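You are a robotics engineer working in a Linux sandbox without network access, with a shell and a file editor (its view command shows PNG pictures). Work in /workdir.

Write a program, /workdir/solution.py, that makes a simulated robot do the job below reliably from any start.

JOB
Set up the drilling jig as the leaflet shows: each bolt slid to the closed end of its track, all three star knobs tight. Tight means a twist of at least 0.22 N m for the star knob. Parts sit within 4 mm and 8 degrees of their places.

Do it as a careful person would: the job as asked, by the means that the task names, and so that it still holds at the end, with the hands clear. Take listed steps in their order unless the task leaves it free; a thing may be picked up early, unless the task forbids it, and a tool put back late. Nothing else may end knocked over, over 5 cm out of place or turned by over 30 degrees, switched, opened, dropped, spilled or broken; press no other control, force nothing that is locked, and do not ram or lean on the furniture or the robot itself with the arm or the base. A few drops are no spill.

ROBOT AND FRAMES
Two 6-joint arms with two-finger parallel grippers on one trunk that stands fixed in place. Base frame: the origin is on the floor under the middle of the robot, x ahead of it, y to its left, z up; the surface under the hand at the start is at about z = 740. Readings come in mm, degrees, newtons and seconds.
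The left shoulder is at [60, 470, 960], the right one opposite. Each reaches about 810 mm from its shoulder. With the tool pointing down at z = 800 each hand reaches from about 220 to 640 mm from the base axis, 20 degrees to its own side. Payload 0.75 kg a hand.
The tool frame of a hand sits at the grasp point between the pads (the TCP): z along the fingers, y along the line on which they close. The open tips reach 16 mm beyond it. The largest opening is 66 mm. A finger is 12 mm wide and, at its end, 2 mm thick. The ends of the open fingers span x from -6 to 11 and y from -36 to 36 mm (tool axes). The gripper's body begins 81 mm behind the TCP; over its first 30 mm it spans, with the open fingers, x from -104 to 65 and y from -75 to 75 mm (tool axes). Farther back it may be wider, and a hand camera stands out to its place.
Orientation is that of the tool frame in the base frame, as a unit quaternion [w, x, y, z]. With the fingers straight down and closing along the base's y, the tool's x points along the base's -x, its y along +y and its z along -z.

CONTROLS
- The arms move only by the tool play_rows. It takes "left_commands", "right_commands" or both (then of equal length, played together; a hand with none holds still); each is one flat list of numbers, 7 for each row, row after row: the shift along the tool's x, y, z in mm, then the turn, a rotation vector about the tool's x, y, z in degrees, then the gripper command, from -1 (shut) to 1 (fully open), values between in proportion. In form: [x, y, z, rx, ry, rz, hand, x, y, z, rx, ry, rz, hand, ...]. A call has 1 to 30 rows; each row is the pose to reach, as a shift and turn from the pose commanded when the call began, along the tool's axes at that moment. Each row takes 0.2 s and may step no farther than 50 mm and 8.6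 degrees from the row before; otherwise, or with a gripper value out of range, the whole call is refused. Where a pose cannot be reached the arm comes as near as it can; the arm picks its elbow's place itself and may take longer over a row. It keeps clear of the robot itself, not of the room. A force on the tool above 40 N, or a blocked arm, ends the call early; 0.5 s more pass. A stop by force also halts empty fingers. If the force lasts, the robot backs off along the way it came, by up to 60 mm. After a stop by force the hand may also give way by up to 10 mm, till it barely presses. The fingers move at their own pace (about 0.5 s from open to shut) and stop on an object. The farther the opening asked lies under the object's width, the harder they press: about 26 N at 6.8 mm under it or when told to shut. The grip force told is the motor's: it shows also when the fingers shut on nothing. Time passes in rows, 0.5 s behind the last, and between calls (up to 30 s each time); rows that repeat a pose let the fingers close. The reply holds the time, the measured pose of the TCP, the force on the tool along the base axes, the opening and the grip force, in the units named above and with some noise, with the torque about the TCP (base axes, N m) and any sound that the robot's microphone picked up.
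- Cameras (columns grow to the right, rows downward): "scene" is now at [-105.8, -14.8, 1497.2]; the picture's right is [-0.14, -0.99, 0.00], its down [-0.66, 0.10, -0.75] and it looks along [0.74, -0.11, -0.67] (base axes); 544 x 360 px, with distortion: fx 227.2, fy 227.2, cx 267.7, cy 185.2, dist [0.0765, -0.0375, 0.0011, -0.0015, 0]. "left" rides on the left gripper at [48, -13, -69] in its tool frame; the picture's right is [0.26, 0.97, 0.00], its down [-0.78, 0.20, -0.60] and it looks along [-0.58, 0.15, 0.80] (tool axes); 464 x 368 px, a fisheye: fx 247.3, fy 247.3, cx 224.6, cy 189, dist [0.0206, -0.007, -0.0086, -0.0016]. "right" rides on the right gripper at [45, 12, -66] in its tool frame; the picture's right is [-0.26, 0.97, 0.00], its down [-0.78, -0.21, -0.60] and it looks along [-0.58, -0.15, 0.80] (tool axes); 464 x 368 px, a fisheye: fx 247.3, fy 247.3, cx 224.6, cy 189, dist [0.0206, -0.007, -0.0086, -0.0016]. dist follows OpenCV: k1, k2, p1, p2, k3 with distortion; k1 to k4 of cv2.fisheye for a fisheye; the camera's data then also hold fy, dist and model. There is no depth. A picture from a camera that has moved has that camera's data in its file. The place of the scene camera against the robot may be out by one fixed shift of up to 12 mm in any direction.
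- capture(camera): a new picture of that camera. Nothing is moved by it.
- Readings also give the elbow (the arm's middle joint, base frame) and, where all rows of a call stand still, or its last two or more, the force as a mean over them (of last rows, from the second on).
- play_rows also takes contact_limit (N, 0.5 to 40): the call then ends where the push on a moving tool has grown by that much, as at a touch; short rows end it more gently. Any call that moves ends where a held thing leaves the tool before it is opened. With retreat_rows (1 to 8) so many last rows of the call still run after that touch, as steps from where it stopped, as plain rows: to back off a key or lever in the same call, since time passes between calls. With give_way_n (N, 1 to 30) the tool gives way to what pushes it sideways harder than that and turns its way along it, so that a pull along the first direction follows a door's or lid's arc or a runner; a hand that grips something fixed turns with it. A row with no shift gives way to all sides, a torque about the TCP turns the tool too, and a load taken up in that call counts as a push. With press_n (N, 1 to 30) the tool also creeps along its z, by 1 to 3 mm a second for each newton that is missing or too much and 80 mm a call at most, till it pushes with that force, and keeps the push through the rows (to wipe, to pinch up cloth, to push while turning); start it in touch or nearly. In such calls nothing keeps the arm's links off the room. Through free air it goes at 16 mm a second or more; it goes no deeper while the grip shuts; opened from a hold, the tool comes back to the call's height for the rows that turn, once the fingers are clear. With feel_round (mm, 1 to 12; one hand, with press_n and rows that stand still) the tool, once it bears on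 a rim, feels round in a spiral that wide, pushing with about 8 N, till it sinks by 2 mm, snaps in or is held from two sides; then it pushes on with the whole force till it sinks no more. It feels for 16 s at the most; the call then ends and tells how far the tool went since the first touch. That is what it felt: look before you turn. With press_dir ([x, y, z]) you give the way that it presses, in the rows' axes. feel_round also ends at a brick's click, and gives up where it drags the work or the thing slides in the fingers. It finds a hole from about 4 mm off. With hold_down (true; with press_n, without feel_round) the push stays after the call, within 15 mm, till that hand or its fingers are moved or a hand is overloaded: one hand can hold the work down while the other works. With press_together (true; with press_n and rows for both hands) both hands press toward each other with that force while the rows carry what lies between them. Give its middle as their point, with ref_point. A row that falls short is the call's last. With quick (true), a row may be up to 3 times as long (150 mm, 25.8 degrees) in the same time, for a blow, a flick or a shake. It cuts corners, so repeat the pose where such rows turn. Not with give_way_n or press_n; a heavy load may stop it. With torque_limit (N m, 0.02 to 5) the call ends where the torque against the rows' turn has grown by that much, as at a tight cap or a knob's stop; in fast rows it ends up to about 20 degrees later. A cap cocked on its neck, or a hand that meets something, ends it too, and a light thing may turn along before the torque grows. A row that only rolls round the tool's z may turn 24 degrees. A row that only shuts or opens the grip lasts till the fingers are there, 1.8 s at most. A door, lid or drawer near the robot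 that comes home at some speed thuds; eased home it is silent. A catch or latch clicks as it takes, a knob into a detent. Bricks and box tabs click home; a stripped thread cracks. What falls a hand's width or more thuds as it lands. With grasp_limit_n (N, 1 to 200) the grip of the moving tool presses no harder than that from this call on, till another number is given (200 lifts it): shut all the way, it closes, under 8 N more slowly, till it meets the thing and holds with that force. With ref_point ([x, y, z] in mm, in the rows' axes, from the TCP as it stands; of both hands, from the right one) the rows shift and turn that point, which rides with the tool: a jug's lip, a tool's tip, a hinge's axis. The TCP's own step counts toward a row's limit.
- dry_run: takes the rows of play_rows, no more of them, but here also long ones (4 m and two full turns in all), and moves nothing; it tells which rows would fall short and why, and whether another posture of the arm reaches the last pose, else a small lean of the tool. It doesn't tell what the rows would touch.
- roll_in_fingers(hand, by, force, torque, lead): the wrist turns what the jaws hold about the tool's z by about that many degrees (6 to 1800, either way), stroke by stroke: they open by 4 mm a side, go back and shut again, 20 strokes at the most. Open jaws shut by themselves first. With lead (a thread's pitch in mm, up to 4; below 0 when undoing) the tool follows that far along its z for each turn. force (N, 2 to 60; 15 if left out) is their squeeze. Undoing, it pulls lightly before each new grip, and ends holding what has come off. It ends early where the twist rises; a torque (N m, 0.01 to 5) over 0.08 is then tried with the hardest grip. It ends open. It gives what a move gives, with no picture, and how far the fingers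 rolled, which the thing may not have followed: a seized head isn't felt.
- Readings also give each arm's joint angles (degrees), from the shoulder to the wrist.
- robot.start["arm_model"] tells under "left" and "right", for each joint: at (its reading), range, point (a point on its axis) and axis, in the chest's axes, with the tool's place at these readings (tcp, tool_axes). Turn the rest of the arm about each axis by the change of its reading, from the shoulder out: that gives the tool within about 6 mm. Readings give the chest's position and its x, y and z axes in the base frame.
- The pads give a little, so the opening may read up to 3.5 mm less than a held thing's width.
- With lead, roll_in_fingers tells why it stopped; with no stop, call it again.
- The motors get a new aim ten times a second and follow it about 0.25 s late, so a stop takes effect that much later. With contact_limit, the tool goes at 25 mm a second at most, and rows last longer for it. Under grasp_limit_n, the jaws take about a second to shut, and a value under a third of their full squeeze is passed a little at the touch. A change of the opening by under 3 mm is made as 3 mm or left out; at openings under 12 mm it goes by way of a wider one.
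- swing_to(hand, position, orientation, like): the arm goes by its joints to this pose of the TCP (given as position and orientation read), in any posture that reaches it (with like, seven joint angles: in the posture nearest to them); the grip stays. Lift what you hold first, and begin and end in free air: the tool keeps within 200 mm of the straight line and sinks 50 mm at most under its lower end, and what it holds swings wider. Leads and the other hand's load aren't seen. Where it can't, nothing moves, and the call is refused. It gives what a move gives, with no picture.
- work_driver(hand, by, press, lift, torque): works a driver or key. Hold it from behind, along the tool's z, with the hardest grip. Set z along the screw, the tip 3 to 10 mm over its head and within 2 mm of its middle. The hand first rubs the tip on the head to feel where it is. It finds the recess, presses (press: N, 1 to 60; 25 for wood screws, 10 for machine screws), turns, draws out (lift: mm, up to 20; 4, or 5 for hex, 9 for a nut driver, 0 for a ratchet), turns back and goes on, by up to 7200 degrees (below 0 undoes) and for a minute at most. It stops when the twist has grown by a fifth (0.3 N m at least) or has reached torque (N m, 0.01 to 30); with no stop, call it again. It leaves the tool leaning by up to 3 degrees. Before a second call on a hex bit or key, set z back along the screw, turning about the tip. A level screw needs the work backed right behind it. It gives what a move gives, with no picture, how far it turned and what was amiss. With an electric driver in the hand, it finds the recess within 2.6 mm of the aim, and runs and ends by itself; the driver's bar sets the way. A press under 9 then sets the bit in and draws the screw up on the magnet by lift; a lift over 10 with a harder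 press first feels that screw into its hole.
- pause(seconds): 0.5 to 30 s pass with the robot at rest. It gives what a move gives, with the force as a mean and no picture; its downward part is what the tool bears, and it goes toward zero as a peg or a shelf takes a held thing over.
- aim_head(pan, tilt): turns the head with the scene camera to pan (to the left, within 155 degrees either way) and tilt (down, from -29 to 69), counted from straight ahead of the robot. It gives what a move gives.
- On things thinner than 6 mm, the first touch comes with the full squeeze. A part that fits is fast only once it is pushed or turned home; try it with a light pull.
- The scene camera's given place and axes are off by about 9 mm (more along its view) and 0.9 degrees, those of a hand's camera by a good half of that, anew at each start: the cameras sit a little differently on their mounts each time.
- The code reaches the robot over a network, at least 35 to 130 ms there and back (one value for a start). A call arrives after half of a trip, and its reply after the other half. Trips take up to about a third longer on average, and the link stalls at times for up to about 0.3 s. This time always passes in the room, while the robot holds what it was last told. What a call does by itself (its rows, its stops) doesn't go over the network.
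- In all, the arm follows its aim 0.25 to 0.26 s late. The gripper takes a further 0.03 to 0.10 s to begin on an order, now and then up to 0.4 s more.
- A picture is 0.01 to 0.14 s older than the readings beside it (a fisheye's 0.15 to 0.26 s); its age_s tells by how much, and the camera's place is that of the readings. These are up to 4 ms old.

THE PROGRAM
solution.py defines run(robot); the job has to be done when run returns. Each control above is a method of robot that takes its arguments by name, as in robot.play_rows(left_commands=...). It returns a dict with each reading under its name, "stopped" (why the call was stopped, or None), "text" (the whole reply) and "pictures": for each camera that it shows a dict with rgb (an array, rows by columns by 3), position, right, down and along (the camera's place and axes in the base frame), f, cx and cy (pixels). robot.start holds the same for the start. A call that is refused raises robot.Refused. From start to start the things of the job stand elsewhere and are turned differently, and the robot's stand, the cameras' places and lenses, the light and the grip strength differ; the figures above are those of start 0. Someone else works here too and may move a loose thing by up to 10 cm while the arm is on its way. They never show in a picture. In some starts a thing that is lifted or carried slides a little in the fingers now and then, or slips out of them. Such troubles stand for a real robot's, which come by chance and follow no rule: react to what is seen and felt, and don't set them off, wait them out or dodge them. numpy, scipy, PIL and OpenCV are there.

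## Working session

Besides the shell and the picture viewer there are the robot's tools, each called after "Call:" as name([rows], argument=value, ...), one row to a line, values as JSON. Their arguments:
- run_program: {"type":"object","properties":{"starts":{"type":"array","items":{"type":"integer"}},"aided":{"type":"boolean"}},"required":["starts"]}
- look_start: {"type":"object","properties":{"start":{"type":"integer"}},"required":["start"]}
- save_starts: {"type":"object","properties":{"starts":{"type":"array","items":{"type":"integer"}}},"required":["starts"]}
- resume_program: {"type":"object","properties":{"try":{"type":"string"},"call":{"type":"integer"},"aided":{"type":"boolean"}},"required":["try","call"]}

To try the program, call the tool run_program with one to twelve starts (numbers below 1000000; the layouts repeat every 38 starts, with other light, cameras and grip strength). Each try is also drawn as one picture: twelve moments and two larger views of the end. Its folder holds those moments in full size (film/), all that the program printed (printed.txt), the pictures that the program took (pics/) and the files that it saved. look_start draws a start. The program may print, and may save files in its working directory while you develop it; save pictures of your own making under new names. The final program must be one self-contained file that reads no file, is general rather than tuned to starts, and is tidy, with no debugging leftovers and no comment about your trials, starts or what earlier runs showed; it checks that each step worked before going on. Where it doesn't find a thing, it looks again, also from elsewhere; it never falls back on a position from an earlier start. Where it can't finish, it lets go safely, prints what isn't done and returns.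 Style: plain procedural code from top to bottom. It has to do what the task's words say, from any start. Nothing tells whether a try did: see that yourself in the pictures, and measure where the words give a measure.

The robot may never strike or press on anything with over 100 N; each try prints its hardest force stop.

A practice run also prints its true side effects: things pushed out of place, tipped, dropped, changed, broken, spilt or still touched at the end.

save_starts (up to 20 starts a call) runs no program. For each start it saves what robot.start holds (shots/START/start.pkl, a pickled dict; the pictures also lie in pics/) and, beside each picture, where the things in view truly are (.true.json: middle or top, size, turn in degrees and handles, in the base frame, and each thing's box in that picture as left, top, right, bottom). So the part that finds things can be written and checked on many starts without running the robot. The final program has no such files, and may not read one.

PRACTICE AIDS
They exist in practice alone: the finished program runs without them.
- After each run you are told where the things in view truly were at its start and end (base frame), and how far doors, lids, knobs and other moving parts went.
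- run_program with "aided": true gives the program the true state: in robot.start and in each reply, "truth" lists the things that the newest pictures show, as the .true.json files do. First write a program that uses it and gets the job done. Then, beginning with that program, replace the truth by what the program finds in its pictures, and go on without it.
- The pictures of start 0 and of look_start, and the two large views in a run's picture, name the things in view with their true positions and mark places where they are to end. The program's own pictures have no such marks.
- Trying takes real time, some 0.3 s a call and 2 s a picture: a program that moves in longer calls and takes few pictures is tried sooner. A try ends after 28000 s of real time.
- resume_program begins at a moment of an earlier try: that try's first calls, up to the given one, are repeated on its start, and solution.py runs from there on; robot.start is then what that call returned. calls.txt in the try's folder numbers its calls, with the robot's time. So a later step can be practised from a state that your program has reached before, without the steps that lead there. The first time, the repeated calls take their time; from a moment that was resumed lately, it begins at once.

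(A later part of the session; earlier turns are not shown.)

```bash
cd /workdir; cat src/h_handling.py src/i_base.py src/g_plan.py
```

```text
# ---------------------------------------------------------------- going, looking, taking and setting down

def make_room(cell, arm):
    for side in SIDES:
        if cell[side] is not arm:
            park(cell[side])


def go(cell, arm, goal, **options):
    """Travel to a pose, high enough for the gripper and its load to clear everything on the way."""
    make_room(cell, arm)
    points = gripper_points(max(arm['width'], arm['opening']))
    if arm['load']:
        points = np.r_[points, apply(inv(arm['grip']), KINDS[arm['load']['kind']]['at'][::4])]
    land = widen(height_map(cell, others(cell)), 24)[None]
    way = sweep_of(arm, tool(arm), goal)
    needed = way[:, 2, 3] - clearance(land, way, points, np.zeros(len(points)))
    travel(arm, goal, min(needed.max() + 18, TABLE + 230), **options)


def look_at(cell, point, distance, arm=None, unlike=None):
    """Take a view of a point with a free hand, from a direction unlike a given one; return the arm and the view."""
    land, choices = terrain(height_map(cell, others(cell))), []
    for arm in [arm] if arm else [cell[side] for side in SIDES]:
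        poses, cost = viewpoints(arm, point, distance, TABLE + 40)
        q, sight = joints_for(arm, poses), unit(spot(poses @ arm['mount']) - point)
        cost += np.abs(q[:, [3, 5]]).sum(1) / 120 + np.abs(q - arm['q']).max(1) / 200 + 3 * np.abs(sight[:, 2] - 0.9)
        cost += np.maximum(25 - clearance(land, poses, gripper_points(FULL_WIDTH), GRIPPER[:, 4]), 0)
        if unlike is not None:
            cost -= 4 * np.minimum(norm(sight - unit(unlike - point), axis=1), 0.6)
        choices += [(cost.min(), arm, poses[cost.argmin()])] if len(poses) else []
    if not choices or min(choice[0] for choice in choices) > 15:
        if distance > 300:
            raise Trouble('a place on the table cannot be looked at')
        return look_at(cell, point, distance + 45, None, unlike)
    _, arm, pose = min(choices, key=lambda choice: choice[0])
    arm['opening'] = FULL_WIDTH
    go(cell, arm, pose, rest=2)
    return arm, snap(arm)


def take_stock(cell):
    """Look over the table until every part is accounted for, first where one was last seen, and each time from other places."""
    zones = [lattice([380, 500, 620], [240 * s, 410 * s], [TABLE + 10])[[0, 2, 4, 5, 3, 1]] for s in (1, -1)]
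    zones += [lattice([350, 470, 590], [-80, 80], [TABLE + 10])[[1, 3, 5, 4, 2, 0]]]
    for near in cell['last seen'][-1:]:
        zones.sort(key=lambda zone: norm(zone.mean(0) - near))
        zones.insert(0, lattice(near[0] + span(50, 100), near[1] + span(50, 100), [TABLE + 10])[[0, 1, 3, 2]])
    aside = np.r_[circle(30, 5)[2 * cell['vain searches'] % 5], 0] * (cell['vain searches'] > 0)
    for zone in zones:
        if any(missing(cell, kind) for kind in COUNTS):
            gather(cell, [look_at(cell, point + aside, 235)[1] for point in zone])
    if any(missing(cell, kind) for kind in COUNTS):
        cell['vain searches'] += 1
        cell['false leads'].clear()


def move_base(cell, pose):
    """Note a new pose of the base, and so of all that is fitted to it or stands on it."""
    base = flat(*pose[:2, 3], heading(pose))
    for part in others(cell):
        x, y, z = spot(inv(cell['base']), *centre(part))
        if part['state'] == 'fitted' or (abs(x) < 150 and abs(y) < 100 and z > BASE_TOP):
            part['pose'] = base @ inv(cell['base']) @ part['pose']
    cell['base'] = base


def see_base(cell, view):
    """The pose of the base as one close view has it."""
    screens, spread = screens_of(cell), [6, 6, 2.5, 0.8, 0.8, 3]
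    fit = refine([view], BASE, cell['base'], spread, (16, 12, 8, 5, 3, 2, 2), screens=screens)
    for reach, step, angle in ((12, 2, 3), (48, 4, 24), (120, 6, 42)):
        if fit['match'] < 0.62:
            poses = [cell['base'] @ turn('z', yaw) for yaw in span(angle, step / 2)]
            wider = search([view], BASE, poses, lattice(span(reach, step), span(reach, step), [0]), step, spread,
                           6, (16, 12, 8, 5, 3, 2, 2), screens)
            fit = wider if wider['match'] > fit['match'] + 0.04 else fit
    if fit['match'] < 0.45:
        raise Trouble('the base is not where it was')
    move_base(cell, fit['pose'])
    return fit['pose']


def nearest_twin(kind, pose, like):
    twins = pose @ KINDS[kind]['twins']
    return twins[(twins[:, :3, :3] * like[:3, :3]).sum((1, 2)).argmax()]


def see_loose(cell, view, part):
    """Find a loose part again in a close view; where it lies square, hold the fit to that."""
    model = KINDS[part['kind']]
    seen = [weigh([view], part['kind'], part['pose']), recognise(cell, [view], part['kind'], centre(part), 12, part)]
    seen[0]['match'] += 0.03
    seen = max(seen, key=lambda fit: fit['match'])
    if seen['match'] < CONVINCING[part['kind']]:
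        return False
    pose = nearest_twin(part['kind'], seen['pose'], part['pose'])
    ups = np.array([(way @ twin)[2, :3] for way, *_ in model['rests'] for twin in model['twins']]) @ pose[:3, :3].T
    up = ups[ups[:, 2].argmax()]
    if up[2] > np.cos(np.radians(5)):
        middle = spot(pose, *model['middle'])
        level = shift(*middle) @ nudge([0, 0, 0, *np.degrees(np.cross(up, UP))]) @ shift(*-middle) @ pose
        prior = belief(level, model['middle'], [4, 4, 2, 0.8, 0.8, 8])
        pose = refine([view], model, pose, prior, (4, 3, 2, 2), level)['pose']
    part.update(pose=pose, match=seen['match'])
    return True


def lose(cell, part):
    """Strike a part off the list, so that it is searched for."""
    cell['parts'] = [other for other in cell['parts'] if other is not part]
    cell['last seen'].append(centre(part))


def take(cell, move):
    """Look at a part and grip it as planned; False if it lies so differently that the plan is void."""
    arm, part = move['arm'], move['part']
    model = KINDS[part['kind']]
    grip, width = model['twins'][move['twin']] @ model['grips'][move['grip']], model['widths'][move['grip']]
    planned = part['pose'] @ grip
    arm['opening'] = spread_for(width)
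    go(cell, arm, reachable(arm, planned @ shift(z=-48)), rest=2)
    view = snap(arm)
    if not see_loose(cell, view, part):
        if not see_loose(cell, look_at(cell, centre(part), 190, arm, spot(view['eye']))[1], part):
            lose(cell, part)
            cell['false leads'].append(centre(part))
            raise Trouble(f"a {part['kind']} is not where it was")
        arm['opening'] = spread_for(width)
        go(cell, arm, reachable(arm, planned @ shift(z=-48)), rest=2)
    goal = part['pose'] @ grip
    change = gap(planned, goal)
    if norm(change[:3]) > 15 or norm(change[3:]) > 10:
        return False
    goal = reachable(arm, goal)
    glide(arm, goal @ shift(z=-22), rest=1)
    settle(arm, goal @ shift(z=-22), within=(1.5, 4))
    glide(arm, goal, step=6, rest=1, free=False)
    set_fingers(arm, 0)
    if not width - 6 < arm['width'] < width + 5:
        let_go(arm, spread_for(width))
        return False
    x, _, z, _, pitch, _ = gap(part['pose'] @ grip, tool(arm))
    arm.update(load=part, grip=grip @ nudge([x, 0, z, 0, pitch, 0]), span=width, origin=part['pose'])
    part['state'] = 'held'
    glide(arm, reachable(arm, shift(z=25) @ tool(arm)), step=8, rest=1)
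    return True


def holding(arm):
    return arm['width'] > arm['span'] - 6.5


def see_load(arm, view):
    """Check how the held part sits between the fingers."""
    part = arm['load']
    model, pose = KINDS[part['kind']], view['tool'] @ inv(arm['grip'])
    pad = spot(arm['grip'], PAD_X, 0, 10)
    prior = belief(pose, pad, [2, 0.6, 2, 1.2, 3, 5 if part['kind'] in ('bolt', 'knob') else 1.2], view['tool'])
    fit = refine([view], model, pose, prior, (10, 7, 5, 3, 2, 2))
    if fit['match'] < 0.5:
        poses = [view['tool'] @ shift(PAD_X, 0, 10) @ turn('y', angle) @ shift(-PAD_X, 0, -10) @ inv(arm['grip'])
                 for angle in span(24, 4)]
        shifts = lattice(span(9, 1.5), [0], span(9, 1.5)) @ view['tool'][:3, :3].T
        slid = search([view], model, poses, shifts, 1.2, prior, 5, (7, 5, 3, 2, 2))
        fit = slid if slid['match'] > max(fit['match'] + 0.1, 0.45) else fit
    if not holding(arm):
        raise Trouble(f"the {part['kind']} has left the fingers")
    part['pose'] = fit['pose'] if fit['match'] > 0.2 else pose
    arm['grip'] = inv(part['pose']) @ view['tool']


def let_go(arm, opening, state='loose'):
    """Open the fingers and draw them straight up."""
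    if arm['load']:
        arm['load'].update(pose=tool(arm) @ inv(arm['grip']), state=state)
        arm['load'] = None
    set_fingers(arm, opening)
    glide(arm, reachable(arm, shift(z=40) @ tool(arm)), step=8, rest=1)


def set_down(cell, arm, stage):
    """Lay the held part at a twin of a pose."""
    part = arm['load']
    twins = stage @ KINDS[part['kind']]['twins']
    tools = twins @ arm['grip']
    stage = twins[(np.minimum(strain(arm, tools), 99) + ((180 - tilt(tools)) / 15) ** 2).argmin()]
    go(cell, arm, reachable(arm, shift(z=22) @ stage @ arm['grip']), rest=2)
    see_load(arm, snap(arm))
    glide(arm, reachable(arm, shift(z=-7) @ stage @ arm['grip']), step=5, rest=2, free=False)
    let_go(arm, spread_for(arm['span']))
    part['pose'] = shift(*(centre(part) - spot(stage, *KINDS[part['kind']]['middle']))[:2]) @ stage


def fetch(cell, step):
    """Get a part for a step into a hand that can fit it, setting it down and taking it anew as needed."""
    for _ in range(12):
        parts = [part for part in cell['parts'] if part['kind'] == step['kind'] and part['state'] == 'loose']
        move = min((plan(cell, step, part) for part in parts), key=lambda move: move['cost'], default={'cost': np.inf})
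        if not np.isfinite(move['cost']):
            raise Trouble(f"no {step['kind']} can be brought to its place")
        if take(cell, move):
            if move['stage'] is None:
                return move['arm']
            set_down(cell, move['arm'], move['stage'])
    raise Trouble(f"the {step['kind']} could not be taken")


# ---------------------------------------------------------------- drawing the base within reach

def handles(cell):
    """Where the base can be pinched: beside a track with a finger in its slot, or in front of the empty pocket."""
    found = [grip for s in (-1, 1) for y in span(60, 20) - 15
             for grip in pinches((s * 129, y, BASE_TOP - 4), (90, 270), span(40, 10), 13, 55.5, 0.6)]
    if not any(part['state'] == 'fitted' for part in cell['parts']):
        found += pinches((POCKET[0], -84, BASE_TOP - 4), (0, 180), span(30, 10), 12, 52)
    return tuple(map(np.array, zip(*found)))


def drag_base(cell, target):
    """Slide the base toward a pose, by the handle at which it has least tendency to swing."""
    grips, openings, extra = handles(cell)
    way = np.array([cell['base']] + between(cell['base'], target, 2))
    x, y, *_, spin = gap(cell['base'], target)
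    levers, gyration = spot(grips)[:, :2], 95.0
    swing = gyration ** 2 * np.radians(spin) - (levers[:, 0] * y - levers[:, 1] * x)
    tools, land = way[:, None] @ grips, terrain(height_map(cell, others(cell), False))
    extra = extra + (swing / 5000) ** 2 + ((180 - tilt(tools[0])) / 35) ** 2
    extra += np.maximum(4 - clearance(land, tools, gripper_points(openings), GRIPPER[:, 4]).min(0), 0)
    costs = np.array([strain(cell[side], tools).max(0) + extra for side in SIDES])
    a, k = np.unravel_index(costs.argmin(), costs.shape)
    if costs[a, k] > HOPELESS:
        if np.hypot(x, y) + abs(spin) < 20:
            raise Trouble('the base cannot be drawn nearer')
        return drag_base(cell, way[1])
    arm = cell[list(SIDES)[a]]
    arm['opening'] = openings[k]
    go(cell, arm, reachable(arm, tools[0, k] @ shift(z=-45)), rest=2)
    base = see_base(cell, snap(arm))
    if norm(gap(way[0], base)) > 15:
        return
    goal = base @ grips[k]
    poise(arm, shift(z=9) @ goal, (0, 0, 14))
    trim(arm, goal, (0, 0, 14), 1)
    ease(arm, -(offset(tool(arm), goal, (0, 0, 14))[2] + 2) * UP, rest=2)
    set_fingers(arm, 0)
    if arm['width'] > openings[k] - 25:
        count = 2 + int((np.hypot(x, y) + 3 * abs(spin)) / 7)
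        drive(arm, joints_for(arm, shift(z=-2) @ np.array(between(base, target, count)) @ grips[k]), False, rest=2)
        move_base(cell, tool(arm) @ inv(grips[k]))
    let_go(arm, openings[k])
    see_base(cell, look_at(cell, spot(cell['base'], z=BASE_TOP), 200, arm)[1])


def arrange_base(cell, steps):
    """Slide the base until the steps that remain are comfortably within reach."""
    for attempt in range(6):
        target, moving, staying = better_place(cell, steps)
        if staying < moving + 1 + attempt:
            break
        drag_base(cell, target)


# ---------------------------------------------------------------- planning

REGRASP, HOPELESS = 4.0, 40.0


def terrain(heights):
    """A height map widened to suit the fine, coarser and coarsest points of the gripper's outline."""
    return np.array([widen(heights, radius) for radius in (3, 8, 24)])


def clearance(land, poses, points, coarseness):
    """How high the lowest of some points that ride with each pose stays over the land."""
    world = apply(poses, points)
    index = cells(world)
    return (world[..., 2] - land[coarseness.astype(int), index[..., 0], index[..., 1]]).min(-1)


def spread_for(width):
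    """How far to open the fingers around a part."""
    return np.minimum(width + 20, FULL_WIDTH)


def tool_costs(arm, tools, openings, land=None):
    """How awkward some tool poses are, in reach, in lean and in room for the gripper."""
    lean = 180 - tilt(tools)
    cost, upright = np.full(lean.shape, np.inf), (lean < 56) & (np.abs(tools[..., 2, 1]) < 0.4)
    cost[upright] = strain(arm, tools[upright])
    cost += (lean / 45) ** 2 + 8 * tools[..., 2, 1] ** 2
    if land is not None:
        good = np.isfinite(cost)
        openings = np.minimum(np.broadcast_to(openings, cost.shape)[good], FULL_WIDTH)
        room = clearance(land, tools[good], gripper_points(openings), GRIPPER[:, 4])
        cost[good] += np.where(room < -8, np.inf, np.maximum(-room - 1, 0))
    return cost


def grip_costs(arm, kind, poses, land=None, play=20.0):
    """The cost of each grip (last axis) on each twin (last but one) of a part at some poses."""
    kind = KINDS[kind]
    tools = poses[..., None, None, :, :] @ kind['twins'][:, None] @ kind['grips']
    return tool_costs(arm, tools, kind['widths'] + play, land) + kind['costs']


def looking_away(tools):
    """The cost of a hand's camera facing away from the base; the tool poses are in the base's frame."""
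    return np.maximum(0.3 - (tools[..., :2, 0] * tools[..., :2, 3]).sum(-1) / 150, 0)


def fitting_costs(arm, step, base, land=None):
    """The cost of each grip on each twin for fitting a part to the base at one pose or at many."""
    kind = KINDS[step['kind']]
    cost = grip_costs(arm, step['kind'], base[..., None, :, :] @ step['way'], land, 8.0).max(-3)
    return cost + looking_away(step['way'][0] @ kind['twins'][:, None] @ kind['grips']) + np.where(kind['costs'] > 0, np.inf, 0)


def staging_spots(cell, part):
    """Some level, open places on which a part can be set down: for each arm, and where both come near."""
    heights = height_map(cell, others(cell, part))
    points = lattice(np.arange(cell['edge'] + 45, 600, 10), span(500, 10), [0])
    points[:, 2] = height_at(heights, points)
    level = height_at(widen(heights, 32) + widen(-heights, 28), points) < 0.2
    level &= (points[:, 2] < TABLE + BASE_TOP + 1) & (points[:, 2] != TABLE + BASE_TOP - POCKET_DEPTH)
    points = points[level]
    crowding = sum(np.minimum(height_at(widen(heights, radius), points) - points[:, 2], 40) for radius in (50, 90))
    left, right = (norm((points - shoulder(side))[:, :2], axis=1) for side in SIDES)
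    away = norm(points - centre(part), axis=1) + norm(points - spot(cell['base']), axis=1)
    spots = []
    for cost in (np.abs(left - 440) + 0.4 * away, np.abs(right - 440) + 0.4 * away,
                 np.maximum(left + 40, right) * 3, np.maximum(left, right + 40) * 3):
        cost = cost + 1.5 * crowding
        for _ in range(2 * bool(len(points))):
            spots.append(points[cost.argmin()])
            cost[norm(points - spots[-1], axis=1) < 45] = np.inf
    return np.unique(np.reshape(spots, (-1, 3)), axis=0)


def plan(cell, step, part):
    """The first move on the cheapest way to get a part into a hand that can fit it.

    The move names the arm, the twin and grip to take, and where to set the part down; None there means to fit it.
    """
    kind, arms = part['kind'], [cell[side] for side in SIDES]
    land = terrain(height_map(cell, others(cell, part)))
    taking = np.array([grip_costs(arm, kind, part['pose'], land) for arm in arms])
    fitting = np.array([fitting_costs(arm, step, cell['base'], land).min(0) for arm in arms])
    onward, stages = fitting, []
    if kind != 'fence' and (taking.min(1) + fitting).min() > REGRASP:
        ways, extra = resting(kind, 20)
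        stages = np.concatenate([shift(*point) @ ways for point in staging_spots(cell, part)] + [ways[:0]])
        holding = np.array([grip_costs(arm, kind, stages, land).min(1) for arm in arms])
        for _ in range(3):
            left_to_do = REGRASP + np.resize(extra, len(stages)) + (holding + onward[:, None]).min((0, 2))
            laying = holding + left_to_do[:, None]
            onward = np.minimum(fitting, laying.min(1, initial=np.inf))
    total = taking + onward[:, None]
    a, twin, grip = np.unravel_index(total.argmin(), total.shape)
    stage = None if fitting[a, grip] <= onward[a, grip] else stages[laying[a, :, grip].argmin()]
    return {'cost': total.min(), 'part': part, 'arm': arms[a], 'twin': twin, 'grip': grip, 'stage': stage}


def work_cost(cell, steps, bases):
    """How awkward the steps are with the base at some poses, counting parts that need handing over.

    The knobs count most, as the hand cannot lean for them.
    """
    total = 0
    for step in steps:
        costs = []
        for side in SIDES:
            cost = fitting_costs(cell[side], step, bases).min(-2) * (4 if step['kind'] == 'knob' else 1)
            if step['kind'] == 'fence':
                cost += sum(grip_costs(cell[side], 'fence', part['pose'])[0] for part in others(cell) if part['kind'] == 'fence')
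            elif (side == 'left') != (step['kind'] in ('bolt', 'knob')):
                cost += 1.5
            costs.append(cost.min(-1))
        total += np.minimum(np.minimum(*costs), HOPELESS)
    return total


def room_for_base(cell, bases):
    """Whether the base has room at some poses, and whether the mouths of its tracks are free there too."""
    heights = height_map(cell, [part for part in cell['parts'] if part['state'] == 'loose'], False)
    rim = lattice(span(150, 10), span(100, 10), [0])
    rim = rim[(np.abs(rim[:, :2]) == [150, 100]).any(1)]
    mouths = lattice([-TRACK_X, TRACK_X], [-115, -130], [0])
    return [height_at(widen(heights, margin), apply(bases, points)).max(-1) < TABLE + limit
            for points, margin, limit in ((rim, 2, 1), (rim, 12, 1), (mouths, 25, 12))]


def better_place(cell, steps):
    """The nearby pose of the base that suits the steps best, its cost, and the cost of leaving the base alone."""
    here = np.array([*cell['base'][:2, 3], heading(cell['base'])])
    places = lattice(np.arange(cell['edge'] + 70, max(here[0], 480) + 1, 15), here[1] + span(120, 20), here[2] + span(60, 10))
    bases, halfway = (np.array([flat(*place) for place in column]) for column in (places, (places + here) / 2))
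    _, roomy, open_mouths = room_for_base(cell, bases)
    effort = norm((places - here)[:, :2], axis=1) / 100 + np.abs(places - here)[:, 2] / 15
    effort += 4 * ~room_for_base(cell, halfway)[0] + 6 * ~open_mouths + np.maximum(cell['edge'] + 115 - places[:, 0], 0) / 25
    chosen = np.nonzero(roomy)[0]
    cost = np.concatenate([work_cost(cell, steps, bases[part]) for part in np.array_split(chosen, 1 + len(chosen) // 100)])
    staying = work_cost(cell, steps, cell['base']) + 6 * ~room_for_base(cell, cell['base'])[2]
    if not len(chosen):
        return cell['base'], staying, staying
    best = (cost + effort[chosen]).argmin()
    return bases[chosen[best]], cost[best] + effort[chosen[best]], staying
```

```bash
cd /workdir; cat devtail.py x8.py n.sh k.sh v.py t22.py; sed -n 1,200p src/b_models.py; cat src/b_parts.py
```

```text
# ================= development hooks
import pickle, os, sys, time, json, traceback
np.set_printoptions(precision=1, suppress=True, linewidth=200)
DEV = {'n': 0, 'views': None, 'truth': {}, 'log': None, 't0': time.process_time(), 'clock': 0, 'cell': None}
def say(*a):
    with open('notes.txt', 'a') as f: f.write(' '.join(['[%d %.0fs]' % (DEV['n'], DEV['clock'])] + [str(round(float(x), 2) if isinstance(x, (float, np.floating)) else x) for x in a]) + '\n')
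class Logged:
    def __init__(s, robot):
        s.r = robot; s.start = robot.start; s.Refused = robot.Refused
        DEV['log'] = open('log.pkl', 'wb'); DEV['views'] = open('views.pkl', 'wb'); DEV['last'] = robot.start
        DEV['truth'] = robot.start.get('truth')
    def __getattr__(s, name):
        def call(**k):
            DEV['n'] += 1
            r = getattr(s.r, name)(**k)
            if r.get('truth') is not None and name == 'capture': DEV['truth'] = r['truth']
            DEV['clock'] = r.get('clock', DEV['clock'])
            pickle.dump((DEV['n'], name, k, {a: b for a, b in r.items() if a != 'pictures'}), DEV['log']); DEV['log'].flush()
            if r.get('stopped') or r.get('heard'): say('  <%s>' % name, (r.get('stopped') or '').split(';')[0], r.get('heard') or '')
            return r
        return call
def keep_view(view, **more):
    v = {k: x for k, x in view.items() if k not in ('slopes', 'tone', 'free')}
    view['n'] = DEV['n']; v.update(more, n=DEV['n'], truth=DEV['truth'], tag=DEV.get('tag'))
    pickle.dump(v, DEV['views']); DEV['views'].flush()
    return view
_snap, _look_over = snap, look_over
def snap(arm): return keep_view(_snap(arm), side=arm['side'], mount=arm['mount'], width=arm['width'], errors=arm['errors'])
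def look_over(cell): return keep_view(_look_over(cell), side='scene')
def strip(cell):
    robot = cell.pop('robot'); keep = {s: (cell[s].pop('robot'), cell[s].pop('reply')) for s in SIDES}
    steps = cell['steps']; cell['steps'] = [(t['part'], t['done']) for t in steps]
    data = pickle.dumps((DEV['n'], cell)); cell['steps'] = steps
    cell['robot'] = robot
    for s in SIDES: cell[s]['robot'], cell[s]['reply'] = keep[s]
    return data
def checkpoint(cell, name):
    open('ck_%s.pkl' % name, 'wb').write(strip(cell)); say('checkpoint', name, 'cpu %.0f' % (time.process_time() - DEV['t0']))
def restore(robot, path):
    DEV['n'], cell = pickle.load(open('/workdir/runs/' + path, 'rb')); cell['robot'] = robot
    for side in SIDES: cell[side].update(robot=robot, reply=robot.start)
    steps = steps_of_leaflet()
    for t, (part, done) in zip(steps, cell['steps']): t.update(part=part, done=done)
    cell['steps'] = steps
    return cell
def overlay(view, kind, pose):
    with open('fits.pkl', 'ab') as f: pickle.dump((view['n'], kind, pose), f)
def spy(name, after=None, before=None):
    inner = globals()[name]
    def outer(*a, **k):
        memo = before(*a, **k) if before else None
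        r = inner(*a, **k)
        if after: after(r, memo, *a, **k)
        return r
    globals()[name] = outer
def true_of(name, near):
    c = [t for t in DEV['truth'] or [] if t['name'] == name]
    return min(c, key=lambda t: norm(np.array(t['centre']) - near)) if c else None
NAMES = {'bolt': 'track bolt', 'knob': 'star knob', 'stop': 'fence stop', 'insert': 'backing insert', 'fence': 'jig fence'}
def _refine_spy(r, m, *a, **k): DEV['fit'] = r
spy('refine', _refine_spy)
def _b(r, m, cell, view): say(' base', gap(m, r), 'm', DEV['fit']['match']); overlay(view, 'base', r)
spy('see_base', _b, lambda cell, view: cell['base'])
def _l(r, m, cell, view, part): say(' loose', part['kind'], r, centre(part), 'moved', gap(m, part['pose']), 'm', part['match'], 'tilt', tilt(part['pose'])); overlay(view, part['kind'], part['pose'])
spy('see_loose', _l, lambda cell, view, part: part['pose'])
def _h(r, m, arm, view): say(' load', arm['load']['kind'], 'w', arm['width'], 'moved', gap(m, arm['grip']), 'm', DEV['fit']['match']); overlay(view, arm['load']['kind'], arm['load']['pose'])
spy('see_load', _h, lambda arm, view: arm['grip'])
def _t0(cell, move):
    t = move['part']['pose'] @ KINDS[move['part']['kind']]['twins'][move['twin']] @ KINDS[move['part']['kind']]['grips'][move['grip']]
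    say('take', move['part']['kind'], move['arm']['side'], 'cost', move['cost'], 'grip', move['grip'], 'lean', 180 - tilt(t), 'to', None if move['stage'] is None else (spot(move['stage']), round(float(tilt(move['stage'])))))
spy('take', lambda r, m, cell, move: say(' took', r, 'w', move['arm']['width']), _t0)
spy('drag_base', lambda r, m, cell, t: say(' dragged to', spot(cell['base']), heading(cell['base'])), lambda cell, t: say('drag', spot(cell['base']), heading(cell['base']), '->', spot(t), heading(t)))
spy('better_place', lambda r, m, *a: say('place cost', r[1], 'staying', r[2]))
spy('gather', lambda r, m, cell, views: say('parts', ' '.join('%s %.2f' % (p['kind'][:2], p['match']) for p in cell['parts'])))
def rel_truth(cell):
    b=true_of('jig base',spot(cell['base']))
    if not b: return
    for flip in (0,180):
        B=flat(*b['centre'][:2],b['yaw']+flip)
        if abs(wrap(heading(B)-heading(cell['base'])))<90: break
    say('   true',*['%s %s %d %d;'%(t['name'].split()[1],np.round(p).astype(int),round(wrap(t['yaw']-heading(B))),t['tilt']) for t in DEV['truth'] for p in [spot(inv(B),*t['centre'])] if t['name'] in NAMES.values() and abs(p[0])<170 and abs(p[1])<130])
def _d0(cell,step): checkpoint(cell,'%d'%DEV['n']); say('STEP',step['name'])
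spy('do_step',lambda r,m,cell,step: rel_truth(cell),_d0)
def _f(r,m,cell,step): checkpoint(cell,'%d'%DEV['n'])
spy('fetch',_f)
_print=print
def print(*a,**k):
    _print(*a,**k)
    if not k: say('PRINT',*a)
_work=work
def work(cell,steps):
    cell['steps']=steps
    try: _work(cell,steps)
    except Exception: say('CRASH',traceback.format_exc())
    say('cpu',time.process_time()-DEV['t0'])
_run=run
def run(robot): _run(Logged(robot))
#!/bin/bash
# n.sh run from-pattern [lines]
awk -v p="$2" '$0~p{f=1} f' runs/$1/notes.txt | grep -v 'checkpoint\|^ *File\|^ *~\|^ *\^' | cut -c1-${4:-150} | sed -E 's/ +/ /g; s/\[ /[/g; s/ \]/]/g; s/\.([] ])/\1/g; s/^\[([0-9]+) [0-9]+s\]/\1/' | head -n ${3:-90}
#!/bin/bash
grep -v '^left_\|^right_\|^chest\|^head pan\|<play_rows> None\|true [bjt]\|checkpoint' runs/$1/notes.txt | sed -E 's/ +/ /g; s/\[ /[/g; s/ \]/]/g; s/\.([] ])/\1/g; s/ None$//' | tail -n ${2:-100} | cut -c1-170
from off import *
# v.py run n,n,n [scale half] : crops round the tool tip with fits
run=sys.argv[1]; ns=[int(x) for x in sys.argv[2].split(',')]
scale=float(sys.argv[3]) if len(sys.argv)>3 else 1; half=int(sys.argv[4]) if len(sys.argv)>4 else 0
nofit=len(sys.argv)>5 and sys.argv[5]=='n'; cols=int(sys.argv[6]) if len(sys.argv)>6 else 3
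V={v['n']:v for v in views(run)}; F=records(f'runs/{run}/fits.pkl'); ims=[]
for n in ns:
    v=ready(V[n]); m=[] if nofit else [(BASE if k=='base' else KINDS[k],T) for a,k,T in F if a==n]
    ims.append(draw(v,m,scale,spot(v['tool'],0,0,30) if half else None,half))
save('tmp/a.png',tile(ims,min(cols,len(ims))))
from off import *
import sys
L=records(f'runs/{sys.argv[1]}/log.pkl'); a,b=int(sys.argv[2]),int(sys.argv[3]); s=sys.argv[4]
for n,name,k,r in L:
    if a<=n<=b and name!='capture':
        rows=np.reshape(k.get(s+'_commands',np.zeros(7)),(-1,7))
        print(n,name,len(rows),rows[-1],'->',r[s+'_position'],r[s+'_joint angles'],r[s+'_width'],r[s+'_ft_force'],r[s+'_ft_torque'],r['stopped'])
# ---------------------------------------------------------------- shapes
# A shape is a set of points on edges. Each has the edge's direction, the side on which the colour
# named by its tint lies, and the normals of the two faces that meet there (zero for a plain line).
# Convex bodies tell what is hidden and where there is no room.

BRIGHT, DARK, ANY = (1, 0, 0), (-1, 0, 0), (0, 0, 0)
WOOD, YELLOW, SLATE, PAPER, RED = (0.5, 1.2, 0), (0.15, 1.5, 0), (-0.4, -1, 0), (0.5, -1, 0), (0, 0, 1.2)


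def line(start, end, inward, tint, count, faces=((0, 0, 0), (0, 0, 0))):
    start, end = np.array(start, float), np.array(end, float)
    return [np.r_[start + (end - start) * (k + 0.5) / count, (end - start) / count, inward, tint, np.ravel(faces)]
            for k in range(count)]


def circle(radius, count=24, x=0.0, y=0.0):
    angles = np.arange(count) * 2 * np.pi / count
    return np.c_[x + radius * np.cos(angles), y + radius * np.sin(angles)]


def rectangle(x0, x1, y0, y1):
    return np.array([[x0, y0], [x1, y0], [x1, y1], [x0, y1]], float)


def outward(outline):
    sides = np.roll(outline, -1, 0) - outline
    return unit(np.c_[sides[:, 1], -sides[:, 0], np.zeros(len(outline))])


def ring(outline, z, tint):
    """A painted outline, counter-clockwise, with the tint inside."""
    return [row for a, b, normal in zip(outline, np.roll(outline, -1, 0), outward(outline))
            for row in line([*a, z], [*b, z], -normal, tint, int(np.ceil(norm(b - a) / 3)))]


def prism(outline, z0, z1, tint, spacing, rims=(-1, 1)):
    """The edges of a counter-clockwise outline drawn out along z; rims names the ends that show."""
    rows, normals = [], outward(outline)
    for k, (a, b) in enumerate(zip(outline, np.roll(outline, -1, 0))):
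        for end in rims:
            z, faces = z1 if end > 0 else z0, np.array([normals[k], end * UP])
            rows += line([*a, z], [*b, z], -faces.sum(0), tint, int(np.ceil(norm(b - a) / spacing)), faces)
        faces = normals[[k - 1, k]]
        rows += line([*a, z0], [*a, z1], -faces.sum(0), tint, int(np.ceil((z1 - z0) / spacing)), faces)
    return rows


def stack(outline, *heights):
    return np.concatenate([np.c_[outline, np.full(len(outline), z)] for z in heights])


def box(x0, x1, y0, y1, z0, z1):
    return stack(rectangle(x0, x1, y0, y1), z0, z1)


def convex(points, tint, spacing):
    """The edges of the convex body around some points."""
    hull, rows = ConvexHull(points), []
    for k, (corners, neighbours) in enumerate(zip(hull.simplices, hull.neighbors)):
        for opposite, other in enumerate(neighbours):
            faces = hull.equations[[k, other], :3]
            if other > k and faces[0] @ faces[1] < 0.9999:
                a, b = points[np.delete(corners, opposite)]
                rows += line(a, b, -faces.sum(0), tint, int(np.ceil(norm(b - a) / spacing)), faces)
    return rows


def shape(rows, bodies=(), creases=0.0, frame=np.eye(4)):
    rows = np.array(rows).reshape(-1, 6, 3)
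    turned, bodies = rows @ frame[:3, :3].T, [apply(frame, body) for body in bodies]
    return {'at': turned[:, 0] + frame[:3, 3], 'along': turned[:, 1], 'inward': unit(turned[:, 2]),
            'tint': rows[:, 3], 'faces': turned[:, 4:], 'creases': creases, 'bodies': bodies,
            'solids': [np.unique(ConvexHull(body).equations.round(5) + 0.0, axis=0) for body in bodies]}


BASE_TOP, TRACK_X, TRACK_END, TRACK_DEPTH = 26.0, 100.0, 78.0, 8.0
POCKET, POCKET_HALF, POCKET_DEPTH = (19.7, -42.3), 25.4, 10.3
FENCE_TOP, FLANGE_TOP, FENCE_TRACK, FENCE_END, FENCE_HOLE = 32.0, 18.0, -25.2, -50.0, 20.6
BOLT_LENGTH, KNOB_HEIGHT, STOP_PLATE, INSERT_THICK, BOARD_TOP = 40.0, 37.0, 18.0, 10.3, 9.0


def base_shape():
    """The plywood base: x along its length, y toward the closed ends of the tracks."""
    (px, py), half, notch, gate, top = POCKET, POCKET_HALF, 44.8, 13.9, BASE_TOP
    rows = line([-150, 100, top], [150, 100, top], [0, -1, 0], BRIGHT, 75)
    for a, b in ((-150, -112), (-88, 88), (112, 150)):
        rows += line([a, -100, top], [b, -100, top], [0, 1, 0], BRIGHT, (b - a) // 4)
    for s in (-1, 1):
        rows += line([s * 150, -100, top], [s * 150, 100, top], [-s, 0, 0], BRIGHT, 50)
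        rows += line([s * TRACK_X - 4.3, TRACK_END, top], [s * TRACK_X + 4.3, TRACK_END, top], [0, 1, 0], BRIGHT, 4)
        rows += line([px - half, py + s * half, top], [px + half, py + s * half, top], [0, s, 0], BRIGHT, 16)
        rows += line([px + s * notch, py - gate, top], [px + s * notch, py + gate, top], [s, 0, 0], BRIGHT, 10)
        for k in (-1, 1):
            x = k * TRACK_X
            rows += line([x + s * 9.5, -98, top], [x + s * 9.5, TRACK_END, top], [s, 0, 0], YELLOW, 45)
            rows += line([x + s * 4.3, -90, top], [x + s * 4.3, TRACK_END, top], [s, 0, 0], ANY, 30)
            corner = [px + s * half, py + k * gate, top]
            rows += line(corner, [px + s * half, py + k * half, top], [s, 0, 0], BRIGHT, 4)
            rows += line(corner, [px + s * notch, py + k * gate, top], [0, k, 0], BRIGHT, 6)
    return shape(rows, [box(-150, 150, -100, 100, 0, top)])


def fence_shape():
    """The fence: x toward the open end of its track, y toward the flange."""
    front, wall, back, top, low = -40.5, -10.0, 40.5, FENCE_TOP, FLANGE_TOP
    rows = line([-150, front, top], [150, front, top], [0, 1, 0], BRIGHT, 75)
    rows += line([-150, wall, top], [150, wall, top], [0, -1, 0], BRIGHT, 75)
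    rows += line([-150, wall, low], [150, wall, low], [0, 1, 0], BRIGHT, 75)
    rows += line([-150, back, low], [150, back, low], [0, -1, 0], BRIGHT, 75)
    rows += line([-150, front, top], [-150, wall, top], [1, 0, 0], BRIGHT, 10)
    rows += line([FENCE_END, FENCE_TRACK - 4.3, top], [FENCE_END, FENCE_TRACK + 4.3, top], [-1, 0, 0], BRIGHT, 4)
    for s in (-1, 1):
        rows += line([s * 150, wall, low], [s * 150, back, low], [-s, 0, 0], BRIGHT, 15)
        rows += line([150, FENCE_TRACK + s * 9.5, top], [150, FENCE_TRACK + s * 15.2, top], [-1, 0, 0], BRIGHT, 3)
        rows += line([FENCE_END, FENCE_TRACK + s * 9.5, top], [148, FENCE_TRACK + s * 9.5, top], [0, s, 0], WOOD, 50)
        rows += line([FENCE_END, FENCE_TRACK + s * 4.3, top], [140, FENCE_TRACK + s * 4.3, top], [0, s, 0], ANY, 30)
        rows += ring(circle(4.7, 16, s * TRACK_X, FENCE_HOLE), low, DARK)
    return shape(rows, [box(-150, 150, wall - 1, back, 0, low), box(-150, 150, front, wall, 0, top)])


def bolt_shape():
    """A bolt that stands on its head, which is longest along y."""
    head = np.r_[box(-6, 6, -7, 7, 0, 4.6), box(-3.5, 3.5, -11, 11, 0.6, 3.6)]
    shank = np.r_[stack(circle(4, 16), 3.6, BOLT_LENGTH - 1.2), stack(circle(2.8, 16), BOLT_LENGTH)]
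    return shape(convex(head, ANY, 1.5) + convex(shank, ANY, 1.5), [head, shank], 0.3)


def knob_shape():
    """A star knob on its hub, with a lobe along x."""
    star = circle(1, 60) * (17.15 + 2.7 * np.cos(np.arange(60) * np.pi / 5))[:, None]
    hub, neck = circle(9.8, 20), 22.2
    rows = prism(star, neck, KNOB_HEIGHT, DARK, 2.5) + prism(hub, 0, neck, DARK, 2.5, (-1,))
    rows += ring(circle(7.3), KNOB_HEIGHT, BRIGHT)
    lobes = [star[np.r_[k - 3:k + 4, k - 33:k - 26]] for k in (0, 10, 20)]
    bodies = [stack(outline, neck, KNOB_HEIGHT) for outline in lobes + [star[5::10]]]
    return shape(rows, [stack(hub, 0, neck + 1)] + bodies, 0.15)


def stop_shape():
    """The stop, from the middle of its hole's lower end; its leg hangs down on the -y side."""
    profile = np.array([[16, 0], [16, STOP_PLATE], [-29.3, STOP_PLATE], [-29.3, -30], [-15.4, -30], [-15.4, 0]])
    frame = turn('z', 90) @ turn('x', 90)
    rows = prism(profile, -18, 18, RED, 2.5)
    for z in (0, STOP_PLATE):
        rows += [np.r_[np.reshape(row[:9], (3, 3)).dot(frame[:3, :3]).ravel(), row[9:]] for row in ring(circle(4.6, 16), z, DARK)]
    return shape(rows, [box(-29.3, 16, 0, STOP_PLATE, -18, 18), box(-29.3, -15.4, -30, STOP_PLATE, -18, 18)], 0.3, frame)


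def insert_shape():
    body = box(-25, 25, -25, 25, 0, INSERT_THICK)
    return shape(convex(body, ANY, 2.5), [body], 0.6)


def board_shape(half_x, half_y, *blocks):
    body = box(-half_x, half_x, -half_y, half_y, 0, BOARD_TOP)
    return shape(convex(body, SLATE, 5), [body, *blocks])


def leaflet_shape():
    sheet = np.array([[-210, -96, 2], [210, -96, 2], [210, 38, 265], [-210, 38, 265]])
    rows = [row for a, b in zip(sheet, np.roll(sheet, -1, 0)) for row in line(a, b, sheet.mean(0) - (a + b) / 2, PAPER, 60)]
    return dict(shape(rows), bodies=[box(-220, 220, z / 2 - 125, 100, 0, z) for z in range(30, 300, 40)])


def finger_shape(width, frame):
    """The outline of the two fingers near their tips, in the given frame."""
    rows = []
    for s in (-1, 1):
        y = s * width / 2
        rows += line([-1, y + s * 0.13, 14.7], [-24.6, y + s * 6.65, -50.7], [1, 0, 0], DARK, 30)
        rows += line([0.5, y, 16], [8.5, y, 16], [0, 0, -1], DARK, 8)
        rows += line([9.7, y + s * 1.57, 15], [15.8, y + s * 15.2, -15.7], [-1, 0, -1], DARK, 20)
    return shape(rows, frame=frame)


# ---------------------------------------------------------------- the gripper and the parts

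FULL_WIDTH, PAD_X = 66.0, 3.5
BASE = base_shape()
FIXTURES = {'knob board': board_shape(70, 110), 'fence board': board_shape(100, 155, box(26, 78, 52, 86, 0, 43)),
            'leaflet': leaflet_shape()}


def gripper_outline():
    """Points on the outside of the shut gripper: x, y, z, the way it opens, and how coarse the points are there."""
    sections = ((16, -1.5, 9, 2.5), (11, -3, 10, 4.5), (6, -5, 11, 7), (0, -7, 12.5, 10), (-8, -9, 14, 13),
                (-18, -12, 16, 18), (-30, -17, 20, 30), (-42, -22, 24, 40))
    fingers = [(x, s * y, z, s, z < 0) for z, back, front, thick in sections for x in (back, (back + front) / 2, front)
               for y in (0, thick) for s in (-1, 1) if y or x != (back + front) / 2]
    body = np.r_[lattice([35, 58], [-28, 0, 28], [-56]), lattice([-100, -60, -20, 20, 60], span(70, 35), [-76])]
    return np.r_[np.array(fingers, float), np.c_[body, np.zeros(len(body)), np.full(len(body), 2)]]


GRIPPER = gripper_outline()


def gripper_points(width):
    return GRIPPER[:, :3] + np.multiply.outer(width, np.outer(GRIPPER[:, 3], [0, 0.5, 0]))


def pinches(point, azimuths, pitches, depth, width, cost=0.0):
    """Grips on a point of a part, which lies between the fingers at that depth along the tool's z.

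    A grip with a cost serves only to move or turn the part, not to fit it.
    """
    return [(shift(*point) @ turn('z', azimuth) @ turn('y', pitch) @ DOWN @ shift(-PAD_X, 0, -depth), width, cost)
            for azimuth in azimuths for pitch in pitches]


def kind_of(model, symmetry, rests, grips):
    """All about one kind of part.

    A rest is a way to lie, the turn after which that looks the same again, and the cost of laying the part so.
    """
    corners = np.concatenate(model['bodies'])
    middle = (corners.min(0) + corners.max(0)) / 2
    rests = [(shift(*-spot(way, *middle)[:2], -apply(way, corners)[:, 2].min()) @ way, period, cost)
             for way, period, cost in rests]
    poses, widths, costs = map(np.array, zip(*grips))
    return dict(model, corners=corners, middle=middle, rests=rests, grips=poses, widths=widths, costs=costs,
                twins=np.array([turn('z', angle) for angle in range(0, 360, symmetry)]))


def both_ways(*angles):
    return [sign * angle for angle in angles for sign in (-1, 1)]


UPRIGHT = np.eye(4)
KINDS = {
    'insert': kind_of(insert_shape(), 90, [(UPRIGHT, 90, 0)],
                      pinches((0, 0, 7), [0], span(30, 10), 12, 50)
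                      + pinches((0, 0, 7), [0], both_ways(38, 46), 13, 50, 0.3)),
    'bolt': kind_of(bolt_shape(), 180, [(UPRIGHT, 180, 0), (turn('y', 93.5), 360, 1), (turn('x', 101), 360, 3)],
                    pinches((0, 0, 28), range(0, 180, 15), range(-36, 13, 12), 7, 8)
                    + pinches((0, 0, 28), range(0, 180, 30), (24, 36), 7, 8, 0.3)
                    + pinches((0, 0, 24), (0, 90), both_ways(42, 48, 55, 62, 75, 90, 110, 128), 13, 8, 0.3)),
    'fence': kind_of(fence_shape(), 360, [(UPRIGHT, 360, 0)],
                     pinches((0, FENCE_TRACK, 27), (0, 180), span(30, 10), 9, 30.5)),
    'knob': kind_of(knob_shape(), 60, [(UPRIGHT, 60, 0), (turn('x', 180), 60, 0.5), (turn('x', 90), 360, 0.5),
                                       (turn('x', 70), 360, 1), (turn('y', 68), 360, 9)],
                    [(shift(z=35) @ DOWN, 33, 0)]
                    + pinches((0, 0, 29), [0], both_ways(15, 25, 35, 42, 49, 70, 90), 9, 33, 0.2)
                    + pinches((0, 0, 29), [30], both_ways(25, 35, 45), 9, 39.7, 1)
                    + pinches((0, 0, 11), (0, 30), both_ways(90, 115, 125, 133, 140, 160, 180), 10, 19.6, 0.3)),
    'stop': kind_of(stop_shape(), 360, [(turn('x', -44), 360, 0), (turn('x', 90), 360, 0.5), (turn('y', 90), 360, 0.5),
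                                        (turn('y', -90), 360, 0.5), (turn('x', 180), 360, 1)],
                    pinches((0, -17, 9), (90, 270), range(-180, 180, 9), 9, 36)
                    + pinches((0, -6.6, 9), (0, 180), range(-180, 180, 10), 10, 45.3))}


def centre(part):
    return spot(part['pose'], *KINDS[part['kind']]['middle'])


def resting(kind, step):
    """Every way in which a part can lie at the origin, turned in steps, and the cost of each."""
    ways = [(turn('z', yaw) @ way, cost) for way, period, cost in KINDS[kind]['rests'] for yaw in range(0, period, step)]
    return tuple(map(np.array, zip(*ways)))
```

```bash
cd /workdir; ./n.sh 028_start4 'STEP the first bolt' 110 170
```

```text
98 STEP the first bolt
98 take bolt left cost 1.98 grip 36 lean 23.74 to None
101 loose bolt True [501.7 222.2 767.8] moved [1.3 -2.1 -1.3 -0 -1.3 -1.2] m 0.53 tilt 0.08
105 took True w 6.3
107 load bolt w 6.3 moved [-0.8 -0.3 0.2 0.4 0.1 0.8] m 0.25
107 base [1.4 -2.5 -1.8 -0 -0.8 -0.1] m 0.92
115 load bolt w 6.3 moved [-0.4 0 -0 0.1 -0.6 -0.6] m 0.35
115 base [1.9 -2.5 -1.9 -0.5 -1 0.4] m 0.86
116 near [-0.5 2.1 -2.5 1.6 -0 -0.8]
117 <play_rows> stopped in row 1 (left hand): the force on the tool passed its limit at 40 N (the readings are from after the stop) 
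117 PRINT Trouble: the left arm was stopped (stopped in row 1 (left hand): the force on the tool passed its limit at 40 N (the readings are from after the stop); t
118 <play_rows> stopped in row 4 (left hand): the force on the tool passed its limit at 40 N (the readings are from after the stop) 
118 PRINT Trouble: the left arm was stopped (stopped in row 4 (left hand): the force on the tool passed its limit at 40 N (the readings are from after the stop); t
119 <play_rows> stopped in row 5 (left hand): the force on the tool passed its limit at 40 N (the readings are from after the stop) 
119 PRINT Trouble: the left arm was stopped (stopped in row 5 (left hand): the force on the tool passed its limit at 40 N (the readings are from after the stop); t
121 load bolt w 6.2 moved [0 -0 0 0 -0 0] m 0.24
131 base [16.7 65 0.8 0.1 -0.1 -0.1] m 0.38
131 place cost 123.42 staying 123.42
131 STEP the first bolt
131 take bolt left cost 0.0 grip 58 lean 0.08 to None
133 loose bolt False [517.2 268.5 767.8] moved [0 0 0 0 -0 0] m 0.53 tilt 0.08
135 loose bolt False [517.2 268.5 767.8] moved [0 0 0 0 -0 0] m 0.53 tilt 0.08
135 PRINT Trouble: a bolt is not where it was
138 base [-0.2 -0.3 0.7 -0.1 -0.1 0] m 0.86
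146 parts fe 0.49 kn 0.79 kn 0.75 kn 0.66 bo 0.51 bo 0.31 st 0.78 in 0.94 bo 0.31
146 place cost 123.42 staying 123.42
146 STEP the first bolt
146 take bolt left cost 0.0 grip 58 lean 0.37 to None
148 loose bolt True [560.2 434.9 761.5] moved [-5.8 3.7 0.8 0.2 0.5 -1.3] m 0.42 tilt 0.14
152 took True w 6.3
154 load bolt w 6.3 moved [-3.2 -0.5 9.5 -0.1 1.4 0.4] m 0.3
154 base [-0.1 0.8 0.9 0.2 -0 0.1] m 0.86
161 load bolt w 6.3 moved [2 -0.3 -0.6 -0.6 -19.8 0.2] m 0.62
161 base [-1.7 0.1 0.4 0 0 -1.6] m 0.84
162 near [-1.8 -2.4 5 4.5 19.4 1.6]
165 near [0.4 3.9 4.3 4.2 18.6 -0.1]
166 enter [-0.6 4.6 2.3 4.3 18.8 -0.2] -1.03
167 enter [-0.8 4.8 0.3 4.3 18.9 -0.2] -1.5
168 enter [-0.9 4.8 -1.4 4.3 18.9 -0.2] -1.7
171 base [-0.2 1.8 0.4 -0 0 -0.2] m 0.84
171 entered [-0.8 5.9 0.2 4 18.5 -0.7]
177 load bolt w 6.3 moved [0.1 -0.2 0 -0.2 0.2 1] m 0.31
177 base [-0.9 -2.5 -0.1 -0.2 0.1 -0.1] m 0.88
178 near [0.5 -3.4 1.6 -0.7 0 0.8]
181 near [-0 3 1.3 -0.6 0.4 -0.1]
182 enter [0 3.1 0.1 -0.7 -0 -0.4] -0.11
183 enter [0 2.9 -1.3 -0.7 -0 -0.6] -0.01
184 enter [-0.5 3.6 -3.1 -0.7 -0 -0.5] -0.31
187 base [-0 3.5 0.3 -0.2 0.2 -0.1] m 0.89
187 entered [-3.4 2.1 -1.5 -1.3 -0.2 -0.7]
192 load bolt w 6.3 moved [0.1 -0.1 0 -0.1 -0 0.3] m 0.34
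192 base [-0.1 2 0.1 -0.1 0 0.3] m 0.91
193 near [0.4 -1.9 7.6 -0.5 0 0.6]
195 near [0.2 2.2 5.9 -0.4 -0.2 -0.2]
196 enter [0.5 2.3 5.4 -0.4 -0.3 -0.5] 2.47
197 enter [0.7 2.2 2.4 -0.4 -0.3 -0.6] 0.97
198 enter [0.5 2.5 0.1 -0.4 -0.3 -0.6] 0.17
201 base [-1 -0.1 0.3 -0.2 0.1 -0.9] m 0.89
201 entered [1.2 4.7 3 -0.8 -0.3 0]
207 load bolt w 6.3 moved [0 0 -0.2 -0 -0.1 -0.5] m 0.51
207 base [0.9 1.5 0.8 0.1 0.1 -0.3] m 0.9
208 near [-0.1 -3.5 4.7 -0.2 0.3 -0.2]
209 near [-1.1 -0.1 4.2 -0.3 -0 -0.6]
210 enter [-1.2 0 2.5 -0.4 -0 -0.8] 0.2
211 enter [-1.1 -0.2 1.3 -0.4 -0 -0.9] 0.5
212 enter [-1.6 0.1 0.1 -0.5 0 -0.9] 0.78
213 enter [-1.4 1.7 -2 -0.4 0 -0.8] 0.2
216 base [-1.7 0.2 0.3 -0.2 0.1 -0.5] m 0.9
216 entered [-0.6 5.3 -0.9 -0.4 -0.1 -0.8]
221 load bolt w 6.3 moved [0.1 0.1 -0.2 0 -0.1 -0.4] m 0.54
221 base [-0.1 1.6 0.2 -0 0 0] m 0.91
222 near [0.4 -0.4 1.7 0.5 -0 -0.2]
225 near [0.7 1.2 2 0.2 -0.3 -0.1]
226 enter [1.2 2.2 0.4 0.1 -0.3 0.1] -0.08
227 enter [0.9 2.4 -1.5 0.1 -0.3 0] -0.48
228 enter [1.3 2.2 -1.6 -0 -0.4 -0.1] 0.88
229 enter [1.6 2.1 -1.6 -0 -0.4 -0.1] 2.38
230 enter [2.2 1.8 -1.9 -0.1 -0.7 -0.1] 3.56
233 base [-1 0.5 0.2 -0.1 0.1 -0.7] m 0.88
233 entered [2.3 7.5 -0.3 -0.1 -0.7 0.2]
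239 load bolt w 6.3 moved [0.1 -0.1 -0 0 -0.1 -0] m 0.38
239 base [-0.5 1.3 -0.1 -0.1 0 -0.1] m 0.9
240 near [-0 -1.4 5 0.5 0.3 0]
241 near [-0.5 0.4 5.6 0.3 0.2 -0.5]
242 enter [-0.1 0.4 4.7 0.3 0 -0.5] 0.22
243 enter [-0.5 0.7 3.8 0.3 0.2 -0.5] 0.83
244 enter [-0.7 0.6 1.2 0.3 0.2 -0.5] -0.26
245 enter [-0.5 0.7 -0.2 0.2 0.2 -0.5] -0.16
248 base [-0.5 -0.5 0.2 -0.2 0.2 -0.7] m 0.89
248 entered [-0.4 5.6 -1.1 -0 0.3 -0.1]
249 PRINT Trouble: the first bolt does not enter its track
251 load bolt w 6.3 moved [-0.2 -0.1 0.1 -0.2 0 0.4] m 0.56
256 base [1.2 0.9 0.8 0 -0.1 0.1] m 0.84
256 place cost 123.11 staying 123.11
256 STEP the first bolt
256 take bolt left cost 0.0 grip 58 lean 0.14 to None
258 loose bolt True [570 436.1 762.4] moved [3.7 -2.4 1 -0 -0.1 2.1] m 0.49 tilt 0.08
263 took True w 6.3
265 load bolt w 6.3 moved [-3.9 -0.4 5.5 -0.2 -0.7 0.5] m 0.38
265 base [-0.6 1.2 0.7 0.2 0 0.1] m 0.89
269 load bolt w 6.3 moved [-0.2 -0 0.6 0 0 -0.7] m 0.67
269 base [1 0.6 0.7 0.1 0.1 -0.4] m 0.86
270 near [0 -2.6 2.8 0.5 -0.1 -0.4]
273 near [0.3 2 2.8 0.1 -0.5 0.2]
274 enter [0.2 2.1 2.3 0 -0.3 0.3] -1.32
275 enter [0.3 2.3 1.9 0 -0.3 0.3] -0.23
276 enter [0.3 2.7 0.3 0 -0.4 0.2] -0.25
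277 enter [-0.3 3 -1.4 0.1 -0.2 0.2] -0.48
280 base [-0.7 -0.4 0.8 -0 -0.1 0.3] m 0.74
280 entered [0.2 15.6 -1 0.1 0.3 0.2]
```

```bash
cd /workdir; sed -n '/def enter_track/,/^def track_to_go/p' tmp/src_before_rewrite/j_fitting.py
```

```text
def enter_track(cell, arm, step):
    """Put the bolt's head into the mouth of a track, until it can stand there by itself."""
    mouth = best_way(cell, arm, step)[0]
    along = step['way'][0][:3, 1]

    def at(depth, height):
        return jig @ shift(*depth * along + height * UP) @ mouth

    jig = cell['base']
    go(cell, arm, at(-12, 20) @ arm['grip'], rest=2)
    jig = sight(cell, arm)
    for height in (0, 1.5, -1.5, 3, 0, -3):
        point = spot(inv(arm['grip']))
        glide(arm, at(-18, height + 9) @ arm['grip'], step=8, rest=1)
        glide(arm, at(-11, height + 6) @ arm['grip'], step=4, rest=1)
        trim(arm, at(-8, height + 5) @ arm['grip'], point)
        jig = sight(cell, arm)
        point = spot(inv(arm['grip']))
        say(' mouth', gap(at(0, 0), arm['load']['pose']))
        for depth, over in ((-5, 4), (-2.5, 3), (0, 2.2), (2.5, 1.2), (5, 0.2)):
            trim(arm, at(depth, height + over) @ arm['grip'], point)
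            say('  enter', depth, gap(at(0, 0), tool(arm) @ inv(arm['grip'])))
        glide(arm, shift(*11 * jig[:3, :3] @ along) @ aimed(arm), step=3, rest=2, free=False)
        view = snap(arm)
        jig = see_jig(cell, view)
        there = spot(inv(at(0, 0)) @ view['tool'] @ inv(arm['grip']))
        say(' entered', gap(at(0, 0), view['tool'] @ inv(arm['grip'])))
        if abs(there[1]) > 11.5 and abs(there[2]) < 3.5:
            part = arm['load']
            let_go(arm, 24, 'fitted')
            part['pose'] = cell['base'] @ shift(*abs(there[1]) * along) @ mouth
            return part
        glide(arm, shift(*-24 * jig[:3, :3] @ along) @ aimed(arm), step=4, rest=1, free=False)
    raise Trouble(f"{step['name']} does not enter its track")


def track_to_go(cell, view, step, reach):
```

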